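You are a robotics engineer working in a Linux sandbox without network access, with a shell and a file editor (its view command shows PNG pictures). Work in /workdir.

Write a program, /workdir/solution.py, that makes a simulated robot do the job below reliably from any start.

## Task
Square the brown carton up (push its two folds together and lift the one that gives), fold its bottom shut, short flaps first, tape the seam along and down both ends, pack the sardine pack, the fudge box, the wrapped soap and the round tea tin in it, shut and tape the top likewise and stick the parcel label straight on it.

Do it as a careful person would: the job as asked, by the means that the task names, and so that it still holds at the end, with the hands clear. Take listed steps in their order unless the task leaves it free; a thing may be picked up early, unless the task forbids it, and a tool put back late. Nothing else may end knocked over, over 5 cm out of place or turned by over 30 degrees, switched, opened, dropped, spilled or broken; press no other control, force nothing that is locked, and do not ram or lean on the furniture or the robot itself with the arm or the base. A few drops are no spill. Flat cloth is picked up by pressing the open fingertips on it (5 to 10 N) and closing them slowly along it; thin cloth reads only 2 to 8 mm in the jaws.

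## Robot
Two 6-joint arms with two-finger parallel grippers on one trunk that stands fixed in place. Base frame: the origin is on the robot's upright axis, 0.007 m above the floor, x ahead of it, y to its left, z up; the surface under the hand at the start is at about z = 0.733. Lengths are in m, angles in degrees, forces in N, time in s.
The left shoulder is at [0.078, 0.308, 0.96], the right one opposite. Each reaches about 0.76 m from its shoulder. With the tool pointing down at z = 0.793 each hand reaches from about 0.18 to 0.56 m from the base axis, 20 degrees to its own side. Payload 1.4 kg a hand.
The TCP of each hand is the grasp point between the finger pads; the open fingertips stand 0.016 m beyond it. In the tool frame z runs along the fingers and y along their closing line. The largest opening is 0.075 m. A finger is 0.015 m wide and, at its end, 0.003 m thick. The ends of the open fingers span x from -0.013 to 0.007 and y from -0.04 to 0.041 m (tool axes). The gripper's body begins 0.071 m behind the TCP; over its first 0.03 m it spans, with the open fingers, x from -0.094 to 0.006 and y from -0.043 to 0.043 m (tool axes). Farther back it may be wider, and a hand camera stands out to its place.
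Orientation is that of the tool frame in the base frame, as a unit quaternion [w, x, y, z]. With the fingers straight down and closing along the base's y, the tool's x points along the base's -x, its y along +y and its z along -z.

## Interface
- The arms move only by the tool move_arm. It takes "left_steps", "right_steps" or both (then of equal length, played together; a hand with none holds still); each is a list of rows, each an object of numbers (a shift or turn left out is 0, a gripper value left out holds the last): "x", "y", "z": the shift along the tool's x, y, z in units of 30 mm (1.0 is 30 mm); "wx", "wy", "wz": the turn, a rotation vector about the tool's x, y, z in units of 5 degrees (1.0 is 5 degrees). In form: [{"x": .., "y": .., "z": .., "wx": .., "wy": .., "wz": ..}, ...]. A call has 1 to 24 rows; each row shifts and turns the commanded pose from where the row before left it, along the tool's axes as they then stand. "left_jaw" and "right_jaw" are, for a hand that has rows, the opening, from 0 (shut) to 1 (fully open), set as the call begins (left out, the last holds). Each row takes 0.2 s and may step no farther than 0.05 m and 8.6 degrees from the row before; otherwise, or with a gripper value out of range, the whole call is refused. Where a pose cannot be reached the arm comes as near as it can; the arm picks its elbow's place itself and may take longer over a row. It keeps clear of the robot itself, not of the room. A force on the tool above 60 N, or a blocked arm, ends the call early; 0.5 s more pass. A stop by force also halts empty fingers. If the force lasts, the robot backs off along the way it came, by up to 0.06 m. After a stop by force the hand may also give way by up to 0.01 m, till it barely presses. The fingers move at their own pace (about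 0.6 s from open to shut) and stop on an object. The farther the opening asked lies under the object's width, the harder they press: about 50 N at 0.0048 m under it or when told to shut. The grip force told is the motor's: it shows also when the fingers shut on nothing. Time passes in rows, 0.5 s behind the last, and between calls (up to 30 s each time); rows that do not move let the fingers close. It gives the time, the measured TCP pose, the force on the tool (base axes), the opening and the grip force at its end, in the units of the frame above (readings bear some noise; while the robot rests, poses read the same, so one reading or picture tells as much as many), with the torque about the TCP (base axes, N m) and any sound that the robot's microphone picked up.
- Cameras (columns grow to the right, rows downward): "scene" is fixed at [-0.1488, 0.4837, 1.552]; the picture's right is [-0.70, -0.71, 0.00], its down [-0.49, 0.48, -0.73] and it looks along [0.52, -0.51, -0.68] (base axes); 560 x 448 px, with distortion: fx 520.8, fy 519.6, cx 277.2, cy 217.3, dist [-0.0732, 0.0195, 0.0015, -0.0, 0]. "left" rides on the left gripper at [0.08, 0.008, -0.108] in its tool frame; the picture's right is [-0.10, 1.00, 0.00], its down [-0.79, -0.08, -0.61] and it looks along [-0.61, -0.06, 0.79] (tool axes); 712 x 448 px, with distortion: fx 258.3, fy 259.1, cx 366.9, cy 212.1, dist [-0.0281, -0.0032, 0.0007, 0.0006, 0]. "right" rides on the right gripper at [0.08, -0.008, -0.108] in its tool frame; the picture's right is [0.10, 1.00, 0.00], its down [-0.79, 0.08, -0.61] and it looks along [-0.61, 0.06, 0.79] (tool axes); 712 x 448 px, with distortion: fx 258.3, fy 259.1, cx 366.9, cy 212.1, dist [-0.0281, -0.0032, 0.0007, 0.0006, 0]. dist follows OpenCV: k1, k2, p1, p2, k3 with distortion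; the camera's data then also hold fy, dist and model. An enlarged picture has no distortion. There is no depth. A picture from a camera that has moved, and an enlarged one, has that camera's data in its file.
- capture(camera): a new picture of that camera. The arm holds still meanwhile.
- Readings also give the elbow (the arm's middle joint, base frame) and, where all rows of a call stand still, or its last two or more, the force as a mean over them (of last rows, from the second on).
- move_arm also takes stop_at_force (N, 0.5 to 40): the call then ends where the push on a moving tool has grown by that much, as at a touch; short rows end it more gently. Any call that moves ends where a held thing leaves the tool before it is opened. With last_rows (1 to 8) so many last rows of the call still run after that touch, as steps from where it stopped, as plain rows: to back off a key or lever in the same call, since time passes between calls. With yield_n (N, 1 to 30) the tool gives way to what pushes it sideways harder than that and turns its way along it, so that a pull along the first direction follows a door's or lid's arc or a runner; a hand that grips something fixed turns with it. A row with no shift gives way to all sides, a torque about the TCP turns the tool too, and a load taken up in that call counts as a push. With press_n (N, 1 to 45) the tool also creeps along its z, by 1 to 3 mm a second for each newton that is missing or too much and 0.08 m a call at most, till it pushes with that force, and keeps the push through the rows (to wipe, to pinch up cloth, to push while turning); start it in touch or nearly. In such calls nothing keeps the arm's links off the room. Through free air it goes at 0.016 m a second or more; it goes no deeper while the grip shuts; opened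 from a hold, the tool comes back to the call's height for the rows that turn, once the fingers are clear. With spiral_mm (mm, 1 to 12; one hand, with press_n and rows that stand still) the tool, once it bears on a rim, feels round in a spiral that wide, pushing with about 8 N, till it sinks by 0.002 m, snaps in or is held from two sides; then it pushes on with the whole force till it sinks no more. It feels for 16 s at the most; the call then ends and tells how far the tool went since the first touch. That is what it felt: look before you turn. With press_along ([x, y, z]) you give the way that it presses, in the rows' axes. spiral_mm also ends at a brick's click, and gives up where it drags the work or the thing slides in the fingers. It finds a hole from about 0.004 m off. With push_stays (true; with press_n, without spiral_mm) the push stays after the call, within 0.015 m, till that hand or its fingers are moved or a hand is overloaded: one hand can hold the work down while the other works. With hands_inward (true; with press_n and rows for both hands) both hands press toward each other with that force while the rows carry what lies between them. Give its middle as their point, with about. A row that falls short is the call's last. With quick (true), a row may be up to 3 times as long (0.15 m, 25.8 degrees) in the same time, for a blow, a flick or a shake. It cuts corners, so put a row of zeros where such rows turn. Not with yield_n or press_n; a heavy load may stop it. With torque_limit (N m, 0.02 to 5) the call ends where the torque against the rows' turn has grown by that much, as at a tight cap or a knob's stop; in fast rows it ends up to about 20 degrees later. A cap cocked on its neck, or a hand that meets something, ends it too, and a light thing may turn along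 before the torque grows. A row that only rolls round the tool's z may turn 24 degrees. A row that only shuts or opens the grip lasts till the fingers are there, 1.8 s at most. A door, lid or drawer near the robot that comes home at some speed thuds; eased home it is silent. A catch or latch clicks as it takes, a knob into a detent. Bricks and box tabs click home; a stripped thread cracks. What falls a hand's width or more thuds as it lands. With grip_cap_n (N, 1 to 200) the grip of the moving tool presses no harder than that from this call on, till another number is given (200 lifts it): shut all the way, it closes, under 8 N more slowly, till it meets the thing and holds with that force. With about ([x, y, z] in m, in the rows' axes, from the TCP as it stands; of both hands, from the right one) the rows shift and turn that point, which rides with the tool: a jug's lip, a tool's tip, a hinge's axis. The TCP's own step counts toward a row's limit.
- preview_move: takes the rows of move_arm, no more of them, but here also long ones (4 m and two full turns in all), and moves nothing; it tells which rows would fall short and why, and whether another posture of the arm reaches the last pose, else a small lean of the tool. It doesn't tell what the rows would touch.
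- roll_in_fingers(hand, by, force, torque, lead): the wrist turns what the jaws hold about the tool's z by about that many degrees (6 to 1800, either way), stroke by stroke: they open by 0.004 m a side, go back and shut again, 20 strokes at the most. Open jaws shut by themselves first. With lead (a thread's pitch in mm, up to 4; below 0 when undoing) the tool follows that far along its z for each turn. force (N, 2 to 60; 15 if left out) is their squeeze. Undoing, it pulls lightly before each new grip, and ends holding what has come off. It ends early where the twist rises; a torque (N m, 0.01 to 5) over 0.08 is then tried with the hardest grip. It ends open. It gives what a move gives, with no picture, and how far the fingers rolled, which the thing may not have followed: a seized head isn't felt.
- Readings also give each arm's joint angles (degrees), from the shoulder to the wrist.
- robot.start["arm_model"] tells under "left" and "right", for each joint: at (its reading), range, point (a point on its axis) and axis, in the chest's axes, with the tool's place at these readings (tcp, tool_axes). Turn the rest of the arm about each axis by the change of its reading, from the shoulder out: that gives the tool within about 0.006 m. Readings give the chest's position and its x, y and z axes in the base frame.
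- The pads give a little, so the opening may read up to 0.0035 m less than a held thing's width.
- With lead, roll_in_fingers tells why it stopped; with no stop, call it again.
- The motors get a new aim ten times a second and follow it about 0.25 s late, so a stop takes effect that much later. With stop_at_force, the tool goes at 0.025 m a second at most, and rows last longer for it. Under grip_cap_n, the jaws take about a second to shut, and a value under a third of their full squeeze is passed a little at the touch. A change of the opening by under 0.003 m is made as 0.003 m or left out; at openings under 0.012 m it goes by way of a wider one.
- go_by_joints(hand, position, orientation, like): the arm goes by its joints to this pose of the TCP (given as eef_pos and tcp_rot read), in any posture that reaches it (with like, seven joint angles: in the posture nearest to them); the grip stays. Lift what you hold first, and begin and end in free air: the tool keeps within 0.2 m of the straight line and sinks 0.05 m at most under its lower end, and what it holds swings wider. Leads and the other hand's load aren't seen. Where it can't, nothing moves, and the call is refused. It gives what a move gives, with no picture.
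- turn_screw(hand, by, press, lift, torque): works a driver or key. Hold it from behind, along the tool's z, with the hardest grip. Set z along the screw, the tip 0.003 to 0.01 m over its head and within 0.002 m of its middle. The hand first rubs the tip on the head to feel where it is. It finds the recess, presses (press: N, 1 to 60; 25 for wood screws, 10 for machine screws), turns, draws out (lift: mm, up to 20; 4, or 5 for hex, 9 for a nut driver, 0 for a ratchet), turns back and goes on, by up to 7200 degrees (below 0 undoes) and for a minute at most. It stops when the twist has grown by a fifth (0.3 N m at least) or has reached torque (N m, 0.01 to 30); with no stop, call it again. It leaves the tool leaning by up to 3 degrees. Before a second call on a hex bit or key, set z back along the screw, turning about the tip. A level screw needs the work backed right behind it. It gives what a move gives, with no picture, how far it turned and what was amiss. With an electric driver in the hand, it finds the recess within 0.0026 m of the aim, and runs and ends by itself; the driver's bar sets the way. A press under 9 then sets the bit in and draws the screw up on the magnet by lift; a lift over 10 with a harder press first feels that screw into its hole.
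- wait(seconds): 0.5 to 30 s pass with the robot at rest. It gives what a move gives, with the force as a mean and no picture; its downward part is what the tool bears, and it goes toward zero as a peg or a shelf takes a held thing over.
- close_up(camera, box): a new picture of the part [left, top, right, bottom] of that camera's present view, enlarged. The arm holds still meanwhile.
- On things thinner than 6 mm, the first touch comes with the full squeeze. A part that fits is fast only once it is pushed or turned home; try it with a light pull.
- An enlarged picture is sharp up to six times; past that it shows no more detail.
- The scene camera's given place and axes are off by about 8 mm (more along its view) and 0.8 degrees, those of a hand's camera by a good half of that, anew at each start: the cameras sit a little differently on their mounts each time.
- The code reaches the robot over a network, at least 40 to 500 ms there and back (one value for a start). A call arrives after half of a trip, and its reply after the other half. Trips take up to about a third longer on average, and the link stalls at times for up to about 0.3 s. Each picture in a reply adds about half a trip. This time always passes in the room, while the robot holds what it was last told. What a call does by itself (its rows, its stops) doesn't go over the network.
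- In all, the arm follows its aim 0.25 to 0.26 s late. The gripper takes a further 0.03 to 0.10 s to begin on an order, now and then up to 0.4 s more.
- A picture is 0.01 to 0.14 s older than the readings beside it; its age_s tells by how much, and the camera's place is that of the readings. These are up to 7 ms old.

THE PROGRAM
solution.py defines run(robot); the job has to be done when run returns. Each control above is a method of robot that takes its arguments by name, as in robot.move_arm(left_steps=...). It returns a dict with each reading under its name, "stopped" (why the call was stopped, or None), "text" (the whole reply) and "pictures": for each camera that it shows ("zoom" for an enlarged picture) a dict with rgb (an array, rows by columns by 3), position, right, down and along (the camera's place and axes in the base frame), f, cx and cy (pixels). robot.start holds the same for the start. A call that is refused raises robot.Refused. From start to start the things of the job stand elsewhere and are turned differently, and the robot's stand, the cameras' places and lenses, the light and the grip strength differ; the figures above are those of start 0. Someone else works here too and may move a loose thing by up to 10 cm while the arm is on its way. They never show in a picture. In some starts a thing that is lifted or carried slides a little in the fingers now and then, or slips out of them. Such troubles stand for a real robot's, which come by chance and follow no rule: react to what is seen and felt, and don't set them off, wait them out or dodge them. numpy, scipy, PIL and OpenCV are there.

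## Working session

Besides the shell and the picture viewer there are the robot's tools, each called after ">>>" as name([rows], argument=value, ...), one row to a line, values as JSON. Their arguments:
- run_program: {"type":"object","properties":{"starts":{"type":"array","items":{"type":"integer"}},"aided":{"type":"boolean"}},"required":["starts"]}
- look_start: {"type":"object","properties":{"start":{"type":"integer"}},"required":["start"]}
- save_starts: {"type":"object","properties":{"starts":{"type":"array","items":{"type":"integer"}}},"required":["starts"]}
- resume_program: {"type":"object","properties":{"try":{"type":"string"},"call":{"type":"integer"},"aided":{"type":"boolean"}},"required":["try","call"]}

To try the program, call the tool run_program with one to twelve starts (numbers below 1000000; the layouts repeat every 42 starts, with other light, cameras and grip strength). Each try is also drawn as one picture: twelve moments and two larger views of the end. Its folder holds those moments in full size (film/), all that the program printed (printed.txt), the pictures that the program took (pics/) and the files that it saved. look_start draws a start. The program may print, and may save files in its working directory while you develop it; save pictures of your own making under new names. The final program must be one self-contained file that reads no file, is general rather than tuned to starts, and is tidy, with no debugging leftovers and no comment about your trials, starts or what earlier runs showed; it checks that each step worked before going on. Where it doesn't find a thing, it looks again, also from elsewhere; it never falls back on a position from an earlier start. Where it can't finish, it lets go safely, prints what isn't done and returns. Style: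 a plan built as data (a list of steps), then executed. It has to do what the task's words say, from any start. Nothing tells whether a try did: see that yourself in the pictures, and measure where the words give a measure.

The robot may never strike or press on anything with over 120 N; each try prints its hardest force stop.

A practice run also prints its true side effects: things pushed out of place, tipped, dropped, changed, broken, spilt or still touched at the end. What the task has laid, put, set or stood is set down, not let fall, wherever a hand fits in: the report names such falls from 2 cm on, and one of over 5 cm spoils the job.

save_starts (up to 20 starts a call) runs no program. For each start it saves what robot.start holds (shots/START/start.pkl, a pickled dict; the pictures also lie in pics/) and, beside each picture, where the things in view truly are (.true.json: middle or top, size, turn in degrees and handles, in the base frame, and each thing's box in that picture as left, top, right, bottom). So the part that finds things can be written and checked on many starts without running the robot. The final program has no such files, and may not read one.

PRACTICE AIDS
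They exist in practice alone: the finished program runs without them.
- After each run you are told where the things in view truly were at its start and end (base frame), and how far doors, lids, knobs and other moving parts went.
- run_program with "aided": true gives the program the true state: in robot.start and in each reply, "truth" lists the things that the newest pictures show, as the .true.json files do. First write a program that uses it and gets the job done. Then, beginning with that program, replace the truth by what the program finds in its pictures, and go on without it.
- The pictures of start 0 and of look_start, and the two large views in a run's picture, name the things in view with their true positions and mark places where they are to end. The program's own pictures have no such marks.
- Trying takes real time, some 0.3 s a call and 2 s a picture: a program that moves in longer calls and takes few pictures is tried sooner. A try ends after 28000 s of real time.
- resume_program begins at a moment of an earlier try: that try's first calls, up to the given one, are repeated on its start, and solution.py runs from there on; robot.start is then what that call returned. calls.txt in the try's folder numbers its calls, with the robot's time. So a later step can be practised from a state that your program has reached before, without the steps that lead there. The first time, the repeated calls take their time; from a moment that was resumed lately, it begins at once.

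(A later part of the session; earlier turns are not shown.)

```bash
cd /workdir && cat src/kin.py src/dev.py src/body.py
```

```text
import math
import numpy as np
from scipy.spatial.transform import Rotation

X, Y, Z = np.eye(3)
SIDES = ("left", "right")
SIGN = {"left": 1.0, "right": -1.0}


def unit(v):
    v = np.asarray(v, float)
    return v / np.linalg.norm(v)


def rot(axis, degrees):
    return Rotation.from_rotvec(np.multiply.outer(np.radians(degrees), unit(axis))).as_matrix()


def expm(v):
    return Rotation.from_rotvec(v).as_matrix()


def logm(R):
    return Rotation.from_matrix(R).as_rotvec()


def pose(p=(0, 0, 0), R=np.eye(3)):
    T = np.tile(np.eye(4), np.broadcast_shapes(np.shape(p)[:-1], np.shape(R)[:-2]) + (1, 1))
    T[..., :3, 3], T[..., :3, :3] = p, R
    return T


def inv(T):
    return pose(-T[:3, :3].T @ T[:3, 3], T[:3, :3].T)


def apply(T, points):
    return np.asarray(points, float) @ T[:3, :3].T + T[:3, 3]


def axes(z, x=None, y=None):
    """Rotation with this z axis, and its x (or y) axis as near as can be to the given one."""
    z = unit(z)
    x = np.cross(y, z) if x is None else np.asarray(x, float)
    x = unit(x - z * (x @ z))
    return np.column_stack([x, np.cross(z, x), z])


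def blend(A, B, s):
    return pose(A[:3, 3] + s * (B[:3, 3] - A[:3, 3]), A[:3, :3] @ expm(s * logm(A[:3, :3].T @ B[:3, :3])))


def gap(A, B):
    """Distance (m) and angle (degrees) between two poses."""
    return np.linalg.norm(A[:3, 3] - B[:3, 3]), math.degrees(np.linalg.norm(logm(A[:3, :3].T @ B[:3, :3])))


# Joint vectors are in radians: base yaw, three pitches, wrist yaw, roll; all right-handed,
# and zero with the upper arm upright and the rest pointing ahead.
UPPER, FORE, FORE_UP, WRIST, HAND, HAND_SIDE = 0.264, 0.245, 0.06, 0.074, 0.1663, 0.044
LINKS = np.array([[0, 0, 0], [0.02, 0, 0], [0, 0, UPPER], [FORE, 0, FORE_UP], [WRIST, 0, 0], [0, 0, 0]])
JOINT_AXES = (2, 1, 1, 1, 2, 0)
TOOL = pose([HAND, 0, -HAND_SIDE], np.column_stack([-Z, Y, X]))
LOW = {"left": np.radians([-173, -88, -88, -88, -88, -118]), "right": np.radians([-148, -88, -88, -88, -88, -118])}
HIGH = {"left": np.radians([148, 118, 85, 88, 88, 118]), "right": np.radians([173, 118, 85, 88, 88, 118])}


def arm_base(side):
    return np.array([0.06, 0.3 * SIGN[side], 0.96])


def joints_from_reading(side, a):
    s = -SIGN[side]
    return np.radians([s * a[0], a[1], a[3] - 90, a[4], s * (90 - a[5]), s * a[6]])


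def link_frames(side, q):
    """Frames of the six links and of the tool, for one joint vector or an array of them."""
    q = np.asarray(q)
    T, frames = pose(arm_base(side)), []
    for n, (link, k) in enumerate(zip(LINKS, JOINT_AXES)):
        M = np.tile(pose(link), q.shape[:-1] + (1, 1))
        i, j = (k + 1) % 3, (k + 2) % 3
        M[..., i, i] = M[..., j, j] = np.cos(q[..., n])
        M[..., j, i] = np.sin(q[..., n])
        M[..., i, j] = -M[..., j, i]
        T = T @ M
        frames.append(T)
    return frames + [T @ TOOL]


def forward(side, q):
    return link_frames(side, q)[-1]


def jacobian(side, q):
    frames = link_frames(side, q)
    w = np.array([F[:3, k] for F, k in zip(frames, JOINT_AXES)])
    r = frames[-1][:3, 3] - np.array([F[:3, 3] for F in frames[:6]])
    return np.vstack([np.cross(w, r).T, w.T])


def inverse(side, T):
    """Joints for tool poses, and their least margin to a limit in degrees (below 0: out of reach)."""
    x, y, z = (np.moveaxis(T[..., :3, k], -1, 0) for k in range(3))
    w = np.moveaxis((T @ [-HAND_SIDE, 0, -HAND, 1])[..., :3] - arm_base(side), -1, 0)
    q1 = np.arctan2(w[1], w[0])
    c, s = np.cos(q1), np.sin(q1)
    pitch = np.arctan2(-z[2], c * z[0] + s * z[1])
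    q5 = np.arcsin(np.clip(c * z[1] - s * z[0], -1, 1))
    r = np.hypot(w[0], w[1]) - 0.02 - WRIST * np.cos(pitch)
    h = w[2] + WRIST * np.sin(pitch)
    fore, d = math.hypot(FORE, FORE_UP), np.hypot(r, h)
    bend = np.arccos(np.clip((d * d - UPPER ** 2 - fore ** 2) / (2 * UPPER * fore), -1, 1))
    q2 = np.arctan2(r, h) - np.arctan2(fore * np.sin(bend), UPPER + fore * np.cos(bend))
    q3 = bend - math.pi / 2 + math.atan2(FORE_UP, FORE)
    q4 = (pitch - q2 - q3 + math.pi) % (2 * math.pi) - math.pi
    up = np.array([c * np.sin(pitch), s * np.sin(pitch), np.cos(pitch)])
    q = np.stack([q1, q2, q3, q4, q5, np.arctan2((up * y).sum(0), -(up * x).sum(0))], -1)
    margin = np.degrees(np.minimum(q - LOW[side], HIGH[side] - q).min(-1))
    return q, np.minimum(margin, 500 * (UPPER + fore - d))
"""development-only helpers"""
import os, time, pickle, json
import numpy as np
from PIL import Image
from kin import *
np.set_printoptions(precision=4, suppress=True, linewidth=170)

def log(*a):
    with open('log.txt','a') as f: print(*a,file=f)

def project(p,P):
    P=np.atleast_2d(P)-p['position']
    c=np.c_[P@p['right'],P@p['down'],P@p['along']]
    x,y=c[:,0]/c[:,2],c[:,1]/c[:,2]
    if p.get('dist') is not None:
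        k1,k2,p1,p2,k3=p['dist'];r2=x*x+y*y;g=1+k1*r2+k2*r2*r2+k3*r2**3
        x,y=x*g+2*p1*x*y+p2*(r2+2*x*x),y*g+p1*(r2+2*y*y)+2*p2*x*y
    return np.c_[p['f']*x+p['cx'],p.get('fy',p['f'])*y+p['cy']]

class Dev:
    def __init__(s,robot,state=None):
        s.r=robot; s.last=robot.start; s.n=0; s.shots=0; s.T={}
        if state:
            s.__dict__.update(pickle.load(open('/workdir/runs/'+state,'rb')))
        else:
            s.cmd={k:s.pose(k) for k in SIDES}
            s.scene={k:v for k,v in robot.start['pictures']['scene'].items() if k!='rgb'}
        s.note(robot.start)
    def note(s,r):
        if 'left_eef_pos' in r: s.last={k:v for k,v in r.items() if k!='pictures'}
        for t in r.get('truth',[]): s.T[t['name'].replace('brown carton ','')]=dict(t,n=s.n)
    def save(s):
        pickle.dump({k:v for k,v in s.__dict__.items() if k!='r'},open(f'st{s.n}.pkl','wb'))
    def call(s,name,**k):
        s.n+=1
        r=getattr(s.r,name)(**k); s.note(r)
        ex=[l for l in r['text'].split('\n') if not l.startswith(('time','stops so far','stopped in','left_','right_','chest','taken')) and 'joints allow' not in l and 'times; it has' not in l]
        if ex or r['stopped']: log('  call',s.n,name,r['stopped'],ex)
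        return r
    def pose(s,k):
        w,x,y,z=s.last[k+'_tcp_rot']
        return pose(s.last[k+'_eef_pos'],Rotation.from_quat([x,y,z,w]).as_matrix())
    def q(s,k): return joints_from_reading(k,s.last[k+'_joint angles'])
    def jgo(s,k,T):
        x,y,z,w=Rotation.from_matrix(T[:3,:3]).as_quat()
        r=s.call('go_by_joints',hand=k,position=[float(v) for v in T[:3,3]],orientation=[float(v) for v in (w,x,y,z)])
        s.cmd[k]=T.copy(); s.save(); return r
    def rows(s,paths,**kw):
        n=len(next(iter(paths.values())))
        for k,P in paths.items():
            m=min(inverse(k,T)[1] for T in P)
            if m<0:
                log('  OUT OF REACH',s.n,k,round(m,1),np.degrees(inverse(k,P[-1])[0]).round())
                if m<-3 and type(s.r).__name__!='Fake': raise SystemError('reach')
        for i in range(0,n,24):
            a={}
            for k,P in paths.items():
                rows=[]
                for T in P[i:i+24]:
                    D=inv(s.cmd[k])@T
                    v=np.r_[D[:3,3]/0.03,np.degrees(logm(D[:3,:3]))/5]
                    rows.append(dict(zip(('x','y','z','wx','wy','wz'),map(float,v)))); s.cmd[k]=T
                a[k+'_steps']=rows
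            r=s.call('move_arm',**a,**kw)
            if r['stopped']:
                for k in SIDES: s.cmd[k]=s.pose(k)
                s.save(); return r
            s.save()
        return r
    def move(s,left=None,right=None,v=0.15,w=35,joint=False,hold=0,**kw):
        goals={k:(g if isinstance(g,list) else [g]) for k,g in (('left',left),('right',right)) if g is not None}
        paths={k:[] for k in goals}; cur=dict(s.cmd)
        for i in range(len(next(iter(goals.values())))):
            def at(k,u):
                if joint and u<1:
                    a,b=inverse(k,cur[k])[0],inverse(k,goals[k][i])[0]
                    return forward(k,a+u*(b-a))
                return blend(cur[k],goals[k][i],u)
            n=1
            for k in goals:
                P=[at(k,u) for u in np.linspace(0,1,11)]
                for A,B in zip(P,P[1:]):
                    d,a=gap(A,B); n=max(n,math.ceil(10*d/(v*.2)-1e-6),math.ceil(10*a/(w*.2)-1e-6))
            for k in goals:
                paths[k]+=[at(k,(j+1)/n) for j in range(n)]
            for k in goals: cur[k]=goals[k][i]
        for k in goals: paths[k]+=[paths[k][-1]]*hold
        return s.rows(paths,**kw)
    def jaw(s,k,val,n=1,**kw):
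        return s.rows({k:[s.cmd[k]]*n},**{k+'_jaw':val},**kw)
    def by(s,k,d):
        T=s.cmd[k].copy(); T[:3,3]+=d; return T
    def keep(s,p,name):
        s.shots+=1
        fn=f's{s.n:03d}_{name}'
        Image.fromarray(p['rgb']).save(fn+'.png')
        pickle.dump(dict(pic=p,last=s.last,cmd=s.cmd,T=s.T),open(fn+'.pkl','wb')); s.save(); return p
    def cap(s,cam,name=''):
        return s.keep(s.call('capture',camera=cam)['pictures'][cam],cam+name)
    def zoombox(s,cam,box,name=''):
        return s.keep(s.call('close_up',camera=cam,box=[int(b) for b in box])['pictures']['zoom'],'z'+cam+name)
    def zoom(s,P,size=0.25,name=''):
        u,v=project(s.scene,np.array(P,float))[0]
        h=s.scene['f']*size/np.linalg.norm(np.array(P)-s.scene['position'])*0.8
        h=min(h,220)
        u=np.clip(u,h*1.25,560-h*1.25);v=np.clip(v,h,448-h)
        return s.zoombox('scene',[u-h*1.25,v-h,u+h*1.25,v+h],name)
    def show(s,k,tag=''):
        T=s.pose(k)
        log(s.n,tag,k,'pos',T[:3,3],'err mm',((T[:3,3]-s.cmd[k][:3,3])*1000).round(1),'deg',np.degrees(logm(T[:3,:3]@s.cmd[k][:3,:3].T)).round(1),'F',s.last[k+'_contact_force'],'M',s.last[k+'_moment'],'w',s.last[k+'_grip_width'],s.last[k+'_gripper_force'])
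    def angles(s,tag=''):
        c=s.T['brown carton']
        log(s.n,tag,'t',s.last['time'],c['centre'],c['yaw'],c['tilt'],' '.join(''.join(w[0] for w in k.split())+'=%d'%t['now']+('?' if t['n']!=s.n else '') for k,t in sorted(s.T.items(),key=lambda kt:kt[0].split()[::-1]) if 'now' in t))
    def settle(s,k,T,n=3,tol=0.002):
        """correct the command till the reading is at T"""
        for i in range(n):
            M=s.pose(k); e=T[:3,3]-M[:3,3]
            if np.linalg.norm(e)<tol: break
            C=s.cmd[k].copy(); C[:3,3]+=e; C[:3,:3]=T[:3,:3]@M[:3,:3].T@C[:3,:3]
            s.move(**{k:C})
def tip(p,R,o=(-0.003,0,0.016)):
    return pose(np.asarray(p)-R@np.array(o),R)
K=np.array([80,80,80,10,10,10.])
def push(k,T,F,o=(-0.003,0,0.016)):
    q,m=inverse(k,T); F=np.asarray(F,float)
    tau=jacobian(k,q).T@np.r_[F,np.cross(T[:3,:3]@np.array(o),F)]
    return forward(k,q+tau/K)
def felt(d,k,o=(-0.003,0,0.016)):
    q=d.q(k); J=jacobian(k,q); r=d.pose(k)[:3,:3]@np.array(o)
    Jp=J[:3]+np.cross(J[3:].T,r).T
    w=1/np.array([.35,2,1.4,.3,.3,.3])
    return np.linalg.lstsq(Jp.T*w[:,None],w*K*(q-inverse(k,d.cmd[k])[0]),rcond=None)[0]
def sh(d,k,tag=''):
    T=d.pose(k)
    log(d.n,tag,k[0],'tip',(apply(T,[-0.003,0,0.016])*1000).round(0),'dq',np.degrees(d.q(k)-inverse(k,d.cmd[k])[0]).round(1),'felt',felt(d,k).round(1),'F',d.last[k+'_contact_force'],'w',d.last[k+'_grip_width'])
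def jsettle(d,k,T,n=3,tol=0.0015):
    qd=inverse(k,T)[0]
    for i in range(n):
        e=qd-d.q(k); g=gap(d.pose(k),T)
        if g[0]<tol and g[1]<0.6: break
        d.move(**{k:forward(k,inverse(k,d.cmd[k])[0]+e)})
def loads(k,T,L):
    """command for pose T when the tool must exert forces F at tool points o: L=[(F,o),..]"""
    q,m=inverse(k,T); w=np.zeros(6)
    for F,o in L:
        F=np.asarray(F,float); w+=np.r_[F,np.cross(T[:3,:3]@np.array(o),F)]
    return forward(k,q+jacobian(k,q).T@w/K)
from kin import *

TIP = np.array([-0.003, 0.0, 0.016])
ARM_BALLS = {1: [(0, 0, 0.13, 0.042), (0, 0, 0.2, 0.042)],
             2: [(0, 0, 0, 0.055), (0.06, 0, 0.06, 0.045), (0.12, 0, 0.06, 0.038), (0.18, 0, 0.06, 0.038)],
             3: [(0, 0, 0, 0.045), (0.03, 0, 0.05, 0.035), (0.074, 0, 0.06, 0.037)]}
TRUNK = [(pose([0.0, 0, 0.5]), (0.16, 0.42, 0.355)), (pose([-0.05, 0, 1.2]), (0.05, 0.1, 0.4))]


def hand_balls(opening):
    """Balls (x, y, z, radius) in the tool frame that cover a hand."""
    balls = []
    for s in (0.0, 0.2, 0.45, 0.7, 0.95):
        r = 0.0015 + 0.011 * s
        for x in np.linspace(0.005 - r, -0.010 - 0.078 * s + r, 2 + (s > 0.5)):
            balls += [(x, side * (opening / 2 + r), 0.0145 - 0.078 * s, r) for side in (1, -1)]
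    balls += [(x, y, -0.085, 0.016) for x in (-0.008, -0.044, -0.080) for y in (-0.029, 0.029)]
    balls += [(-0.044, 0, z, 0.032) for z in (-0.12, -0.15, -0.175)]
    return np.array(balls + [(0.01, 0, -0.124, 0.008), (0.045, 0, -0.122, 0.008), (0.088, 0, -0.118, 0.018)])


def arm_balls(side, q, opening, held=()):
    """Centres and radii of the balls that cover an arm, its hand and what it holds."""
    frames = link_frames(side, q)
    groups = [(frames[6], np.vstack([hand_balls(opening), *held]))] + [(frames[k], np.array(b)) for k, b in ARM_BALLS.items()]
    centres = [B[:, :3] @ np.swapaxes(F[..., :3, :3], -1, -2) + F[..., None, :3, 3] for F, B in groups]
    return np.concatenate(centres, -2), np.concatenate([B[:, 3] for _, B in groups])


def box_distance(points, box):
    T, half = box
    d = np.abs((points - T[:3, 3]) @ T[:3, :3]) - half
    outside = np.maximum(d, 0)
    return np.sqrt(np.einsum("...k,...k", outside, outside)) + np.minimum(d.max(-1), 0)


def tool_turns():
    """An even spread of tool orientations, from level to straight down."""
    n = np.arange(200) + 0.5
    z = 0.1 - 1.1 * n / len(n)
    ways = np.c_[np.sqrt(1 - z * z) * np.cos(2.39996 * n), np.sqrt(1 - z * z) * np.sin(2.39996 * n), z]
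    return np.concatenate([axes(way, X) @ rot(Z, np.arange(0, 360, 20)) for way in ways])


ANY_TURN = tool_turns()

# The carton's frame: origin in its middle, x along the seam, z towards its top. Sizes are to the walls' middles.
LENGTH, WIDTH, HEIGHT, FLAP, CARD = 0.244, 0.174, 0.101, 0.085, 0.004
WALLS = ("left", "back", "right", "front")
ENDS = {"top": 1, "bottom": -1}


def carton_plates(B, corner=90.0, flaps=None):
    """Walls and flaps as boxes, each with x along the crease, y outward and z away from the middle or the crease."""
    u = rot(Z, 180 - corner) @ X
    along, across = (LENGTH - CARD) * X, (WIDTH - CARD) * u
    plates = {}
    for wall, middle, span in zip(WALLS, (along, across, -along, -across), (-across, along, across, -along)):
        W = B @ pose(middle / 2, axes(Z, span)) @ pose(CARD / 2 * Y)
        half, rim = np.linalg.norm(span) / 2, HEIGHT / 2 - 0.0035 * (wall in ("left", "right"))
        plates[wall] = W, (half, CARD / 2, rim)
        for end, s in ENDS.items():
            crease = W @ pose(s * rim * Z, axes(s * Z, y=Y) @ rot(X, (flaps or {}).get((wall, end), 0.0)))
            plates[wall, end] = crease @ pose(FLAP / 2 * Z), (half - 0.002, CARD / 2, FLAP / 2)
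    return plates
```

```bash
cd /workdir && cat src/plan.py && cat solution.py
```

```text
"""development planner on top of Dev"""
from dev import *
from body import *
def shortfall(d,k,Q,boxes,touch=(),opening=None,held=(),other=True):
    """how badly each joint vector lacks clearance (0 good, 1 touching)"""
    if opening is None: opening=d.last[k+'_grip_width']
    P,r=arm_balls(k,Q,opening,held)
    H=hand_balls(opening); far=np.ones(len(r)); far[:len(H)]=0.016-H[:,2]
    want=np.clip(0.3*far,0.002,0.025)
    bad=((1-(P[...,2]-r-d.zt)/want)*(far>0.01)).max(-1)
    for b in list(boxes)+TRUNK: bad=np.maximum(bad,(1-(box_distance(P,b)-r)/0.025).max(-1))
    for b in touch: bad=np.maximum(bad,((1-(box_distance(P,b)-r)/want)*(far>0.01)).max(-1))
    if other is not False:
        o=SIDES[k=='left']; qo=d.q(o) if other is True else inverse(o,other)[0]
        Po,ro=arm_balls(o,qo,d.last[o+'_grip_width'],getattr(d,'held',{}).get(o,())); m=r>0.006; mo=ro>0.006
        D=np.linalg.norm(P[...,m,None,:]-Po[mo],axis=-1)-r[m,None]-ro[mo]
        bad=np.maximum(bad,1-D.min((-1,-2))/0.03)
    return np.maximum(bad,0)
def choose(d,k,pts,boxes,touch,turns=ANY_TURN,prefer=0,o=TIP,near=0.02,**kw):
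    """one orientation for a fingertip stroke; touch = list (per point) of boxes"""
    cost=np.zeros(len(turns))+prefer; Q=[]; M=[]
    for p in pts:
        q,m=inverse(k,pose(p-turns@o,turns)); Q.append(q); M.append(m)
    m=np.min(M,0); cost+=np.maximum(0,1-m/20)**2*2+10*(m<2)+near*((Q[0]-d.q(k))**2).sum(-1)
    ix=np.argsort(cost)[:min(900,max(20,(m>0).sum()))]
    bad=np.max([shortfall(d,k,q[ix],boxes,t,**kw) for q,t in zip(Q,touch)],0)
    j=np.argmin(cost[ix]+3*bad**2); i=ix[j]
    log('   choose',k,'margin',m[i].round(),'bad',bad[j].round(2),'z',turns[i][:,2].round(2),'x',turns[i][:,0].round(2),'q',np.degrees(Q[0][i]).round())
    return turns[i]
def route(d,k,T,boxes,touch=(),**kw):
    a,b=inverse(k,d.cmd[k])[0],inverse(k,T)[0]; rng=np.random.default_rng(0)
    ends=shortfall(d,k,np.array([a,b]),boxes,touch,**kw)
    u=np.linspace(0,1,25)[:,None]
    allow=np.maximum(ends[0]*np.clip(1.3-4*u[:,0],0,1),ends[1]*np.clip(1.3-4*(1-u[:,0]),0,1))
    def paths(V): return a+u*(b-a)+3*u*(1-u)**2*V[:,None,0]+3*u*u*(1-u)*V[:,None,1]
    def cost(V):
        Q=paths(V); bad=np.maximum(shortfall(d,k,Q,boxes,touch,**kw)-allow,0)
        lim=np.maximum(0,np.maximum(LOW[k]-Q,Q-HIGH[k])).sum((1,2))+np.maximum(0,np.abs(Q[...,4])-max(1.3,abs(a[4]),abs(b[4]))).sum(1)+np.maximum(0,np.radians(-70)-Q[...,2]).sum(1)
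        return (bad**2).sum(1)*5+20*lim,np.linalg.norm(np.diff(Q,axis=1)*[1,1,1,.5,.5,.3],axis=2).sum(1)
    best=np.zeros((2,6))
    if cost(best[None])[0][0]>0.05:
        for it,s in enumerate((1,0.7,1,0.5,0.5,0.3,0.2,0.1)):
            V=best*rng.uniform(0.6,1,(80,1,1))+rng.normal(size=(80,2,6))*s*rng.uniform(0.2,1,(80,1,1)); V[0]=best
            c,l=cost(V); i=np.argmin(c+l); best=V[i]
            if c[i]<0.05 and it>2: break
        if c[i]>0.3: log('   route',k,'cost',c[i].round(2),l[i].round(2),ends.round(2))
    u=np.linspace(0,1,101)[:,None]; Q=paths(best[None])[0]; F=forward(k,Q)
    step=[max(g[0]/0.04,g[1]/8,np.abs(q1-q0).max()/0.2) for g,q0,q1 in zip(map(gap,F,F[1:]),Q,Q[1:])]; s=np.r_[0,np.cumsum(step)]
    u=np.interp(np.linspace(0,s[-1],int(s[-1]*1.02)+2)[1:],s,u[:,0])[:,None]
    return list(forward(k,paths(best[None])[0]))
def go(d,k,T,boxes,touch=(),jaw=None,**kw):
    if jaw is not None: kw['opening']=max(jaw*0.075,d.last[k+'_grip_width'])
    return d.rows({k:route(d,k,T,list(boxes)+list(touch),**kw)},**({} if jaw is None else {k+'_jaw':jaw}))
def carton(d):
    """true pose, corner and flap angles"""
    T=d.T; ws=[(T[w+' wall']['n'],T[w+' wall']['now'] if w!='back' else 180-T[w+' wall']['now']) for w in ('left','right','back') if w+' wall' in T]
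    corner=max(ws)[1]; flaps={(w,e):T[f'{w} {e} flap']['now'] for w in WALLS for e in ENDS if f'{w} {e} flap' in T}
    P=carton_plates(np.eye(4),corner,flaps); A=[];B=[];n=[]
    for k,(M,h) in P.items():
        name='brown carton' if k=='front' else k+' wall' if isinstance(k,str) else f'{k[0]} {k[1]} flap'
        if name in T: A.append(M[:3,3]);B.append(T[name]['centre']);n.append(T[name]['n'])
    m=np.array(n)==max(n); A=np.array(A)[m];B=np.array(B)[m]
    R=Rotation.align_vectors(B-B.mean(0),A-A.mean(0))[0].as_matrix()
    return pose(B.mean(0)-R@A.mean(0),R),corner,flaps
def state(d,tag=''):
    B,c,f=carton(d)
    log(d.n,tag,'t',round(d.last['time']),'B',((B[:3,3]-[0,0,d.zt])*1000).round(),'x',B[:3,0].round(2),'z',B[:3,2].round(2),'corner',c,'bot',[round(f.get((w,'bottom'),0)) for w in WALLS],'top',[round(f.get((w,'top'),0)) for w in WALLS])
    return B,c,f
def things(d,skip=()):
    return [(pose(t['centre'],rot(Z,t['yaw'])),np.array(t['size'])/2) for n,t in d.T.items() if 'centre' in t and 'size' in t and n!='brown carton' and not any(s in n for s in skip)]
def plates(*a): return list(carton_plates(*a).values())
def track(d,k,cands,boxes,touch,prefer=None,start=0.02,**kw):
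    """one pose per waypoint out of the candidates, by dynamic programming"""
    prev=d.q(k)[None]; total=np.zeros(1); back=[]; keep=[]; info=[]
    for i,(T,t) in enumerate(zip(cands,touch)):
        q,m=inverse(k,T); c=np.maximum(0,1-m/20)**2*2+10*(m<2)+(0 if prefer is None else prefer[i])
        ix=np.argsort(c)[:min(700,max(5,(m>0).sum()))]; q=q[ix]; bad=shortfall(d,k,q,boxes,t,**kw)
        D=(q*q).sum(1)[:,None]+(prev*prev).sum(1)-2*q@prev.T
        D=total+D*(3 if i else start); back.append(D.argmin(1)); total=D.min(1)+c[ix]+3*bad**2; prev=q; keep.append(T[ix]); info.append(np.c_[m[ix],bad])
    j=total.argmin(); out=[]; I=[]
    for b,T,f in zip(back[::-1],keep[::-1],info[::-1]): out.insert(0,T[j]); I.insert(0,f[j]); j=b[j]
    I=np.array(I); log('   track',k,'margins',I[:,0].round(),'bad',I[:,1].round(1),'z',out[0][:3,2].round(2),out[-1][:3,2].round(2))
    return out
def lathe(d,Bs,driver,wall,at=(0,0,0),opening=0.075,corner=90,flaps=None,boxes=()):
    """poses for both hands; wall = unit vector (carton frame) of the left hand's wall"""
    n=np.array(wall,float); half=abs(n@[LENGTH,WIDTH,0])/2+0.002; spread=np.cross(Z,n); out={}
    touch=[plates(B,corner,flaps) for B in Bs]
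    for k in SIDES:
        m=n*SIGN[k]; p=m*half+at
        if k==driver:
            R=np.concatenate([axes(-m,y=s*spread)@rot(Y,np.arange(-66,67,3)) for s in (1,-1)])
            out[k]=track(d,k,[B@pose(p-R@TIP,R) for B in Bs],boxes,touch,opening=opening,other=False)
        else:
            out[k]=track(d,k,[pose(apply(B,p)-ANY_TURN@TIP,ANY_TURN) for B in Bs],boxes,touch,prefer=[2*(1+ANY_TURN[:,:,2]@(B[:3,:3]@m))**2 for B in Bs],opening=0,other=False,start=0.3)
    return out
def pinch(F,lean,sgn,depth=0.02,off=0):
    return F@pose([off,0,FLAP/2-depth],rot(Y,lean)@axes(-Z,y=sgn*Y))
def cam_mount(k):
    s=SIGN[k]; return pose([0.08,0.008*s,-0.108],axes([-.61,-.06*s,.79],x=[-.1*s,1,0]))
def view(d,k,eye,at,off=15,boxes=(),**kw):
    """tool pose whose camera is at eye and sees 'at' off degrees above the picture's middle"""
    R=axes(np.array(at)-eye,X)@rot(Z,np.arange(0,360,5))@rot(X,-off)
    T=pose(eye,R)@inv(cam_mount(k)); q,m=inverse(k,T)
    i=np.argmax(np.minimum(m,20)-30*shortfall(d,k,q,boxes,**kw)**2-0.5*np.abs(q[:,5])); log('   view',k,m[i].round(),np.degrees(q[i]).round()); return T[i]
def rigid(d,k,Bs,G,boxes,touch,prefer=0,near=0.02,quiet=False,**kw):
    """best of the grips G (object frame) for object poses Bs"""
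    q,m=inverse(k,np.array(Bs)[:,None]@G); mm=m.min(0)
    cost=prefer+np.maximum(0,1-mm/20)**2*2+10*(mm<2)+near*((q[0]-d.q(k))**2).sum(-1)
    ix=np.argsort(cost)[:min(400,max(5,(mm>0).sum()))]
    bad=np.array([shortfall(d,k,q[i,ix],boxes,touch[i],**kw) for i in range(len(Bs))])
    c=cost[ix]+3*bad.max(0)**2; j=np.argmin(c); i=ix[j]
    if not quiet: log('   rigid',k,'m',m[:,i].round(),'bad',bad[:,j].round(1),'q',np.degrees(q[0,i]).round(),np.degrees(q[-1,i]).round(),'p',apply(G[i],TIP).round(3),'z',G[i][:3,2].round(2),'y',G[i][:3,1].round(2))
    return (G[i],c[j],mm[i]) if quiet else G[i]
def wall_grips(k,ats=((0,0,0),)):
    m=SIGN[k]*X; inc=np.r_[np.arange(-55,56,5)]
    R=(axes(-m,y=Y)@rot(Z,np.arange(0,360,10)))[:,None]@rot(Y,inc); R=R.reshape(-1,3,3)
    return np.concatenate([pose(m*(LENGTH/2+0.002)+np.array(a)-R@TIP,R) for a in ats])
def flap_grips(end,walls=WALLS,depth=0.012):
    P=carton_plates(np.eye(4))
    return np.array([pinch(P[w,end][0],lean,s,depth,off) for w in walls for lean in range(-70,71,10) for s in (1,-1) for off in np.linspace(-1,1,5)*(P[w,end][1][0]-0.035)])
def best(d,k,Ts,boxes,touch,openings,prefer=0,near=0.0,free=(),others=None,**kw):
    """Ts[waypoint,candidate]; at waypoints in 'free' the touch boxes count as full obstacles"""
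    q,m=inverse(k,np.array(Ts)); mm=m.min(0)
    cost=prefer+np.maximum(0,1-mm/20)**2*2+10*(mm<2)+near*((q[0]-d.q(k))**2).sum(-1)
    ix=np.argsort(cost)[:min(400,max(5,(mm>0).sum()))]
    bad=np.array([shortfall(d,k,q[i,ix],boxes+touch[i]*(i in free),touch[i]*(i not in free),opening=openings[i],**(kw if others is None else dict(kw,other=others[i]))) for i in range(len(q))])
    c=cost[ix]+3*bad.max(0)**2; j=np.argmin(c); i=ix[j]
    return c[j],i,m[:,i].round(),bad[:,j].round(1),np.degrees(q[:,i]).round()
def stand_plan(d,k,B,goal,W,c=90,wall='back',b0=-25):
    key=(wall,'bottom'); zt=d.zt
    par=[(lean,s,off) for lean in range(-60,61,10) for s in (1,-1) for off in (-.05,-.025,0,.025,.05)]
    G=np.array([pinch(np.eye(4),l,s,0.018,o) for l,s,o in par])
    Bs=[B]+[pose([*blend(B,goal,min(1,a/45))[:2,3],zt+h],blend(B,goal,a/90)[:3,:3]) for a,h in ((20,.135),(45,.17),(70,.17),(90,.15),(90,.134))]
    Ps=[carton_plates(b,c,{key:a*b0}) for b,a in zip(Bs,(1,.8,.6,.3,0,0))]
    T=[P[key][0]@G for P in Ps]; P0=carton_plates(B,c)
    T0=pose((P0[key][0]@G)[:,:3,3],T[0][:,:3,:3]); pre=pose(-0.045*B[:3,2])@T0@pose(-0.025*Z)
    Ts=np.array([pre,T0]+T)
    r=best(d,k,Ts,W,[list(P0.values())]*2+[[p for n,p in P.items() if n!=key] for P in Ps],[.075,.075]+[.004]*6,prefer=np.array([abs(p[2])*3+(p[0]/100)**2 for p in par]),free=(0,),other=False)
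    return r+(par[r[1]],Ts[:,r[1]])
def relocate(d,goal,end='bottom'):
    B,c,f=carton(d); P=carton_plates(np.eye(4),c,f); opts=[]
    for w in ('left','right'):
        G=np.array([pinch(P[w,end][0],l,s,0.022) for l in range(-40,41,10) for s in (1,-1)])
        for k in SIDES:
            Bs=[B,B,pose(0.015*Z)@B,pose(0.015*Z)@goal,goal,goal]; Ts=np.array([b@G for b in Bs]); Ts[[0,-1]]=pose(0.03*Z)@Ts[[0,-1]]@pose(-0.035*Z)
            r=best(d,k,Ts,d.W,[[p for n,p in carton_plates(b,c,f).items() if n!=(w,end)] for b in Bs],[.06]*6,near=0.01); opts.append((r[0],k,w,r[2],r[3],Ts[:,r[1]]))
    o=min(opts,key=lambda o:o[0]); log('relocate',o[:5]); k=o[1]; T=o[5]
    go(d,k,T[0],d.W,plates(B,c,f),jaw=0.9); jsettle(d,k,T[0],1); d.move(**{k:T[1]}); d.jaw(k,0,2)
    d.move(**{k:list(T[2:5])}); d.jaw(k,0.9,2); d.move(**{k:T[5]}); state(d,'relocated')
def on_flap(B,c,key,a,r=0.06,off=0.0,out=0.002):
    F=carton_plates(B,c,{key:a})[key][0]; return apply(F,[off,out,r-FLAP/2]),F[:3,1]
def touching(plate,p,R,opening=0.0):
    """tool poses with the tip over p, backed off along the plate's normal till the hand just touches it"""
    F,half=plate; H=hand_balls(opening); T=pose(p-R@TIP,R)
    L=(H[:,:3]@np.swapaxes(R,-1,-2)+T[...,None,:3,3]-F[:3,3])@F[:3,:3]
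    over=(np.abs(L[...,0])<half[0]+0.004)&(np.abs(L[...,2])<half[2]+0.006)
    back=np.where(over,half[1]+H[:,3]-L[...,1],0).max(-1)
    T[...,:3,3]+=back[...,None]*F[:3,1]
    return T,back
def face(P,key,way):
    F,h=P[key]; return (F if way>0 else F@pose(R=rot(Z,180))),h
def fold_plan(d,k,B,c,key,states,way,r=0.062,offs=(0,),turns=ANY_TURN,opening=0.0,prefer=0,**kw):
    """states: flap dicts along the stroke; first returned pose is the approach"""
    R=np.concatenate([turns]*len(offs)); off=np.repeat(offs,len(turns)); Ts=[]; backs=[]; touch=[]
    for f in states:
        P=carton_plates(B,c,f); F,h=face(P,key,way)
        T,b=touching((F,h),apply(F,[0,0.002,r-FLAP/2])+off[:,None]*F[:3,0]*np.sign(F[1,0]+1e-9),R,opening)
        if not Ts: Ts.append(pose(0.03*F[:3,1])@T); touch.append(list(P.values()))
        Ts.append(T); backs.append(b); touch.append([p for n,p in P.items() if n!=key])
    res=best(d,k,Ts,d.W,touch,[opening]*len(Ts),prefer=(np.max(backs,0)/0.02)**2+np.abs(off)*2+np.tile(prefer+np.zeros(len(turns)),len(offs)),near=0.005,**kw); i=res[1]
    log('   fold',k,key,res[0].round(2),res[2],res[3],'z',R[i][:,2].round(2),'x',R[i][:,0].round(2),'off',off[i],'back',(np.array(backs)[:,i]*1000).round(),res[4][0])
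    return np.array(Ts)[:,i],res[0]
def servo(d,goals,cap=0.07,**kw):
    """move on, keeping what the command leads the hand by"""
    C={}
    for k,T in goals.items():
        lead=inverse(k,d.cmd[k])[0]-d.q(k); g=gap(d.cmd[k],d.pose(k))[0]
        C[k]=forward(k,np.clip(inverse(k,T)[0]+lead*min(1,cap/max(g,1e-6)),LOW[k],HIGH[k]))
    return d.move(**C,**kw)
def swing(d,walls,end,A,way,B=None,hold=0,stay=False):
    b,c,f=carton(d); B=b if B is None else B
    S=[{**f,**{(w,end):(f[w,end] if a is None else a) for w in walls}} for a in [None]+list(A)]; opts=[]
    for ws in ([walls,walls[::-1]] if 'back' in walls else [sorted(walls,key=lambda w:-carton_plates(B)[w][0][1,3])]):
        lean=lambda k:2*np.maximum(0,0.45+SIGN[k]*ANY_TURN[:,1,2])**2*('back' in walls)*5
        L,c1=fold_plan(d,'left',B,c,(ws[0],end),S,way,other=False,prefer=lean('left'),offs=(0.01,) if 'back' in walls else (0,))
        R,c2=fold_plan(d,'right',B,c,(ws[1],end),S,way,others=L,prefer=lean('right'),offs=(-0.01,) if 'back' in walls else (0,))
        opts.append((c1+c2,ws,dict(left=L,right=R)))
    _,ws,H=min(opts,key=lambda o:o[0]); d.H=H
    for k in SIDES:
        go(d,k,pose(0.045*Z)@H[k][0],d.W,plates(B,c,f),jaw=0)
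    d.move(**{k:H[k][0] for k in SIDES}); state(d,'near')
    for i,a in enumerate([0]+list(A)):
        servo(d,{k:H[k][i+1] for k in SIDES},v=0.1); state(d,a); log('      felt',felt(d,'left').round(),felt(d,'right').round(),'err',[((d.pose(k)-H[k][i+1])[:3,3]*1000).round() for k in SIDES])
    servo(d,{k:H[k][-1] for k in SIDES},v=0.1)
    if hold: d.call('wait',seconds=hold); d.save()
    state(d,'held')
    if stay: return
    j=max(1,len(A)-1)
    d.move(**{k:[H[k][j],pose(0.06*Z)@H[k][j]] for k in SIDES},v=0.1); state(d,'free')
import sys; sys.path.insert(0,'/workdir/src')
from plan import *
def run(robot):
    d=Dev(robot,'033_start9/st110.pkl'); zt=d.zt; W=d.W; P=[0.41,-0.11,0.9]; e='bottom'
    d.move(left=pose([0.03,0.09,0.05])@d.cmd['left'],right=pose([0,-0.06,0.03])@d.cmd['right']); B,c,f=state(d)
    R,_=fold_plan(d,'right',B,90,('front',e),[{**f,('front',e):a} for a in (55,90)],1,r=0.045,offs=(-0.07,),other=False,prefer=10*np.maximum(0,0.45-ANY_TURN[:,1,2])**2)
    go(d,'right',R[0],W,plates(B,c,f)); d.move(right=[R[1],push('right',R[2],-12*Z)],v=0.08); B,c,f=state(d)
    A=(28,45,60,75,90,96)
    L,_=fold_plan(d,'left',B,90,('back',e),[{**f,('back',e):a} for a in A],1,r=0.06,offs=(0.03,0.05))
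    go(d,'left',pose(0.03*Z)@L[0],W,plates(B,c,f)); d.move(left=L[0])
    for T in L[1:]: servo(d,{'left':T},cap=0.03); state(d); sh(d,'left')
    d.call('wait',seconds=5)
    d.move(left=pose(0.08*Z)@L[-1],right=pose([0,-0.05,0.09])@R[-1]); B,c,f=state(d); d.zoom(P,0.3)
    # hold both with open jaws
    Rs=np.concatenate([B[:3,:3]@axes(Z,y=s*Y)@rot(Y,np.arange(-60,61,10)) for s in (1,-1)])
    p=apply(B,[0.05,0,-0.0545]); Ts=np.array([pose(p+h*Z-Rs@TIP,Rs) for h in (0.08,0)])
    r=best(d,'left',Ts,W,[plates(B,90,{k:90*(k[1]==e) for k in f})]*2,[.075]*2,prefer=3*(Rs[:,1,2]+0.55)**2); log(r); H=d.H=Ts[1,r[1]]
    go(d,'left',Ts[0,r[1]],W,plates(B,c,f),jaw=1); jsettle(d,'left',pose(0.06*Z)@H); servo(d,{'left':pose(0.03*Z)@H}); servo(d,{'left':H}); state(d)
    d.move(left=push('left',H,-14*Z)); B,c,f=state(d); sh(d,'left'); d.zoom(P,0.3)
    g=d.T['blue tape gun']
    G=pose(g['centre'],rot(Z,g['yaw']))@pose([0.1405,-0.0495,0])
    GT=d.GT=pose([-0.195,0.031,-0.004],rot(Y,-20)@axes(-Z,X)); T=G@pose([-.195,.031,0],rot(Z,6))@pose([.195,-.031,0])@GT; log(inverse('right',T))
    go(d,'right',pose(0.09*Z)@T,W,plates(B,c,f),jaw=0.7); jsettle(d,'right',pose(0.07*Z)@T)
    d.move(right=d.by('right',[0,0,-0.065]),v=0.06); jsettle(d,'right',T); d.jaw('right',0,4)
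    COM=apply(inv(GT),[-0.115,0.045,0])
    d.move(right=loads('right',pose([-0.05,0,0.17])@T,[(4*Z,COM)]),v=0.1); sh(d,'right'); state(d)
```

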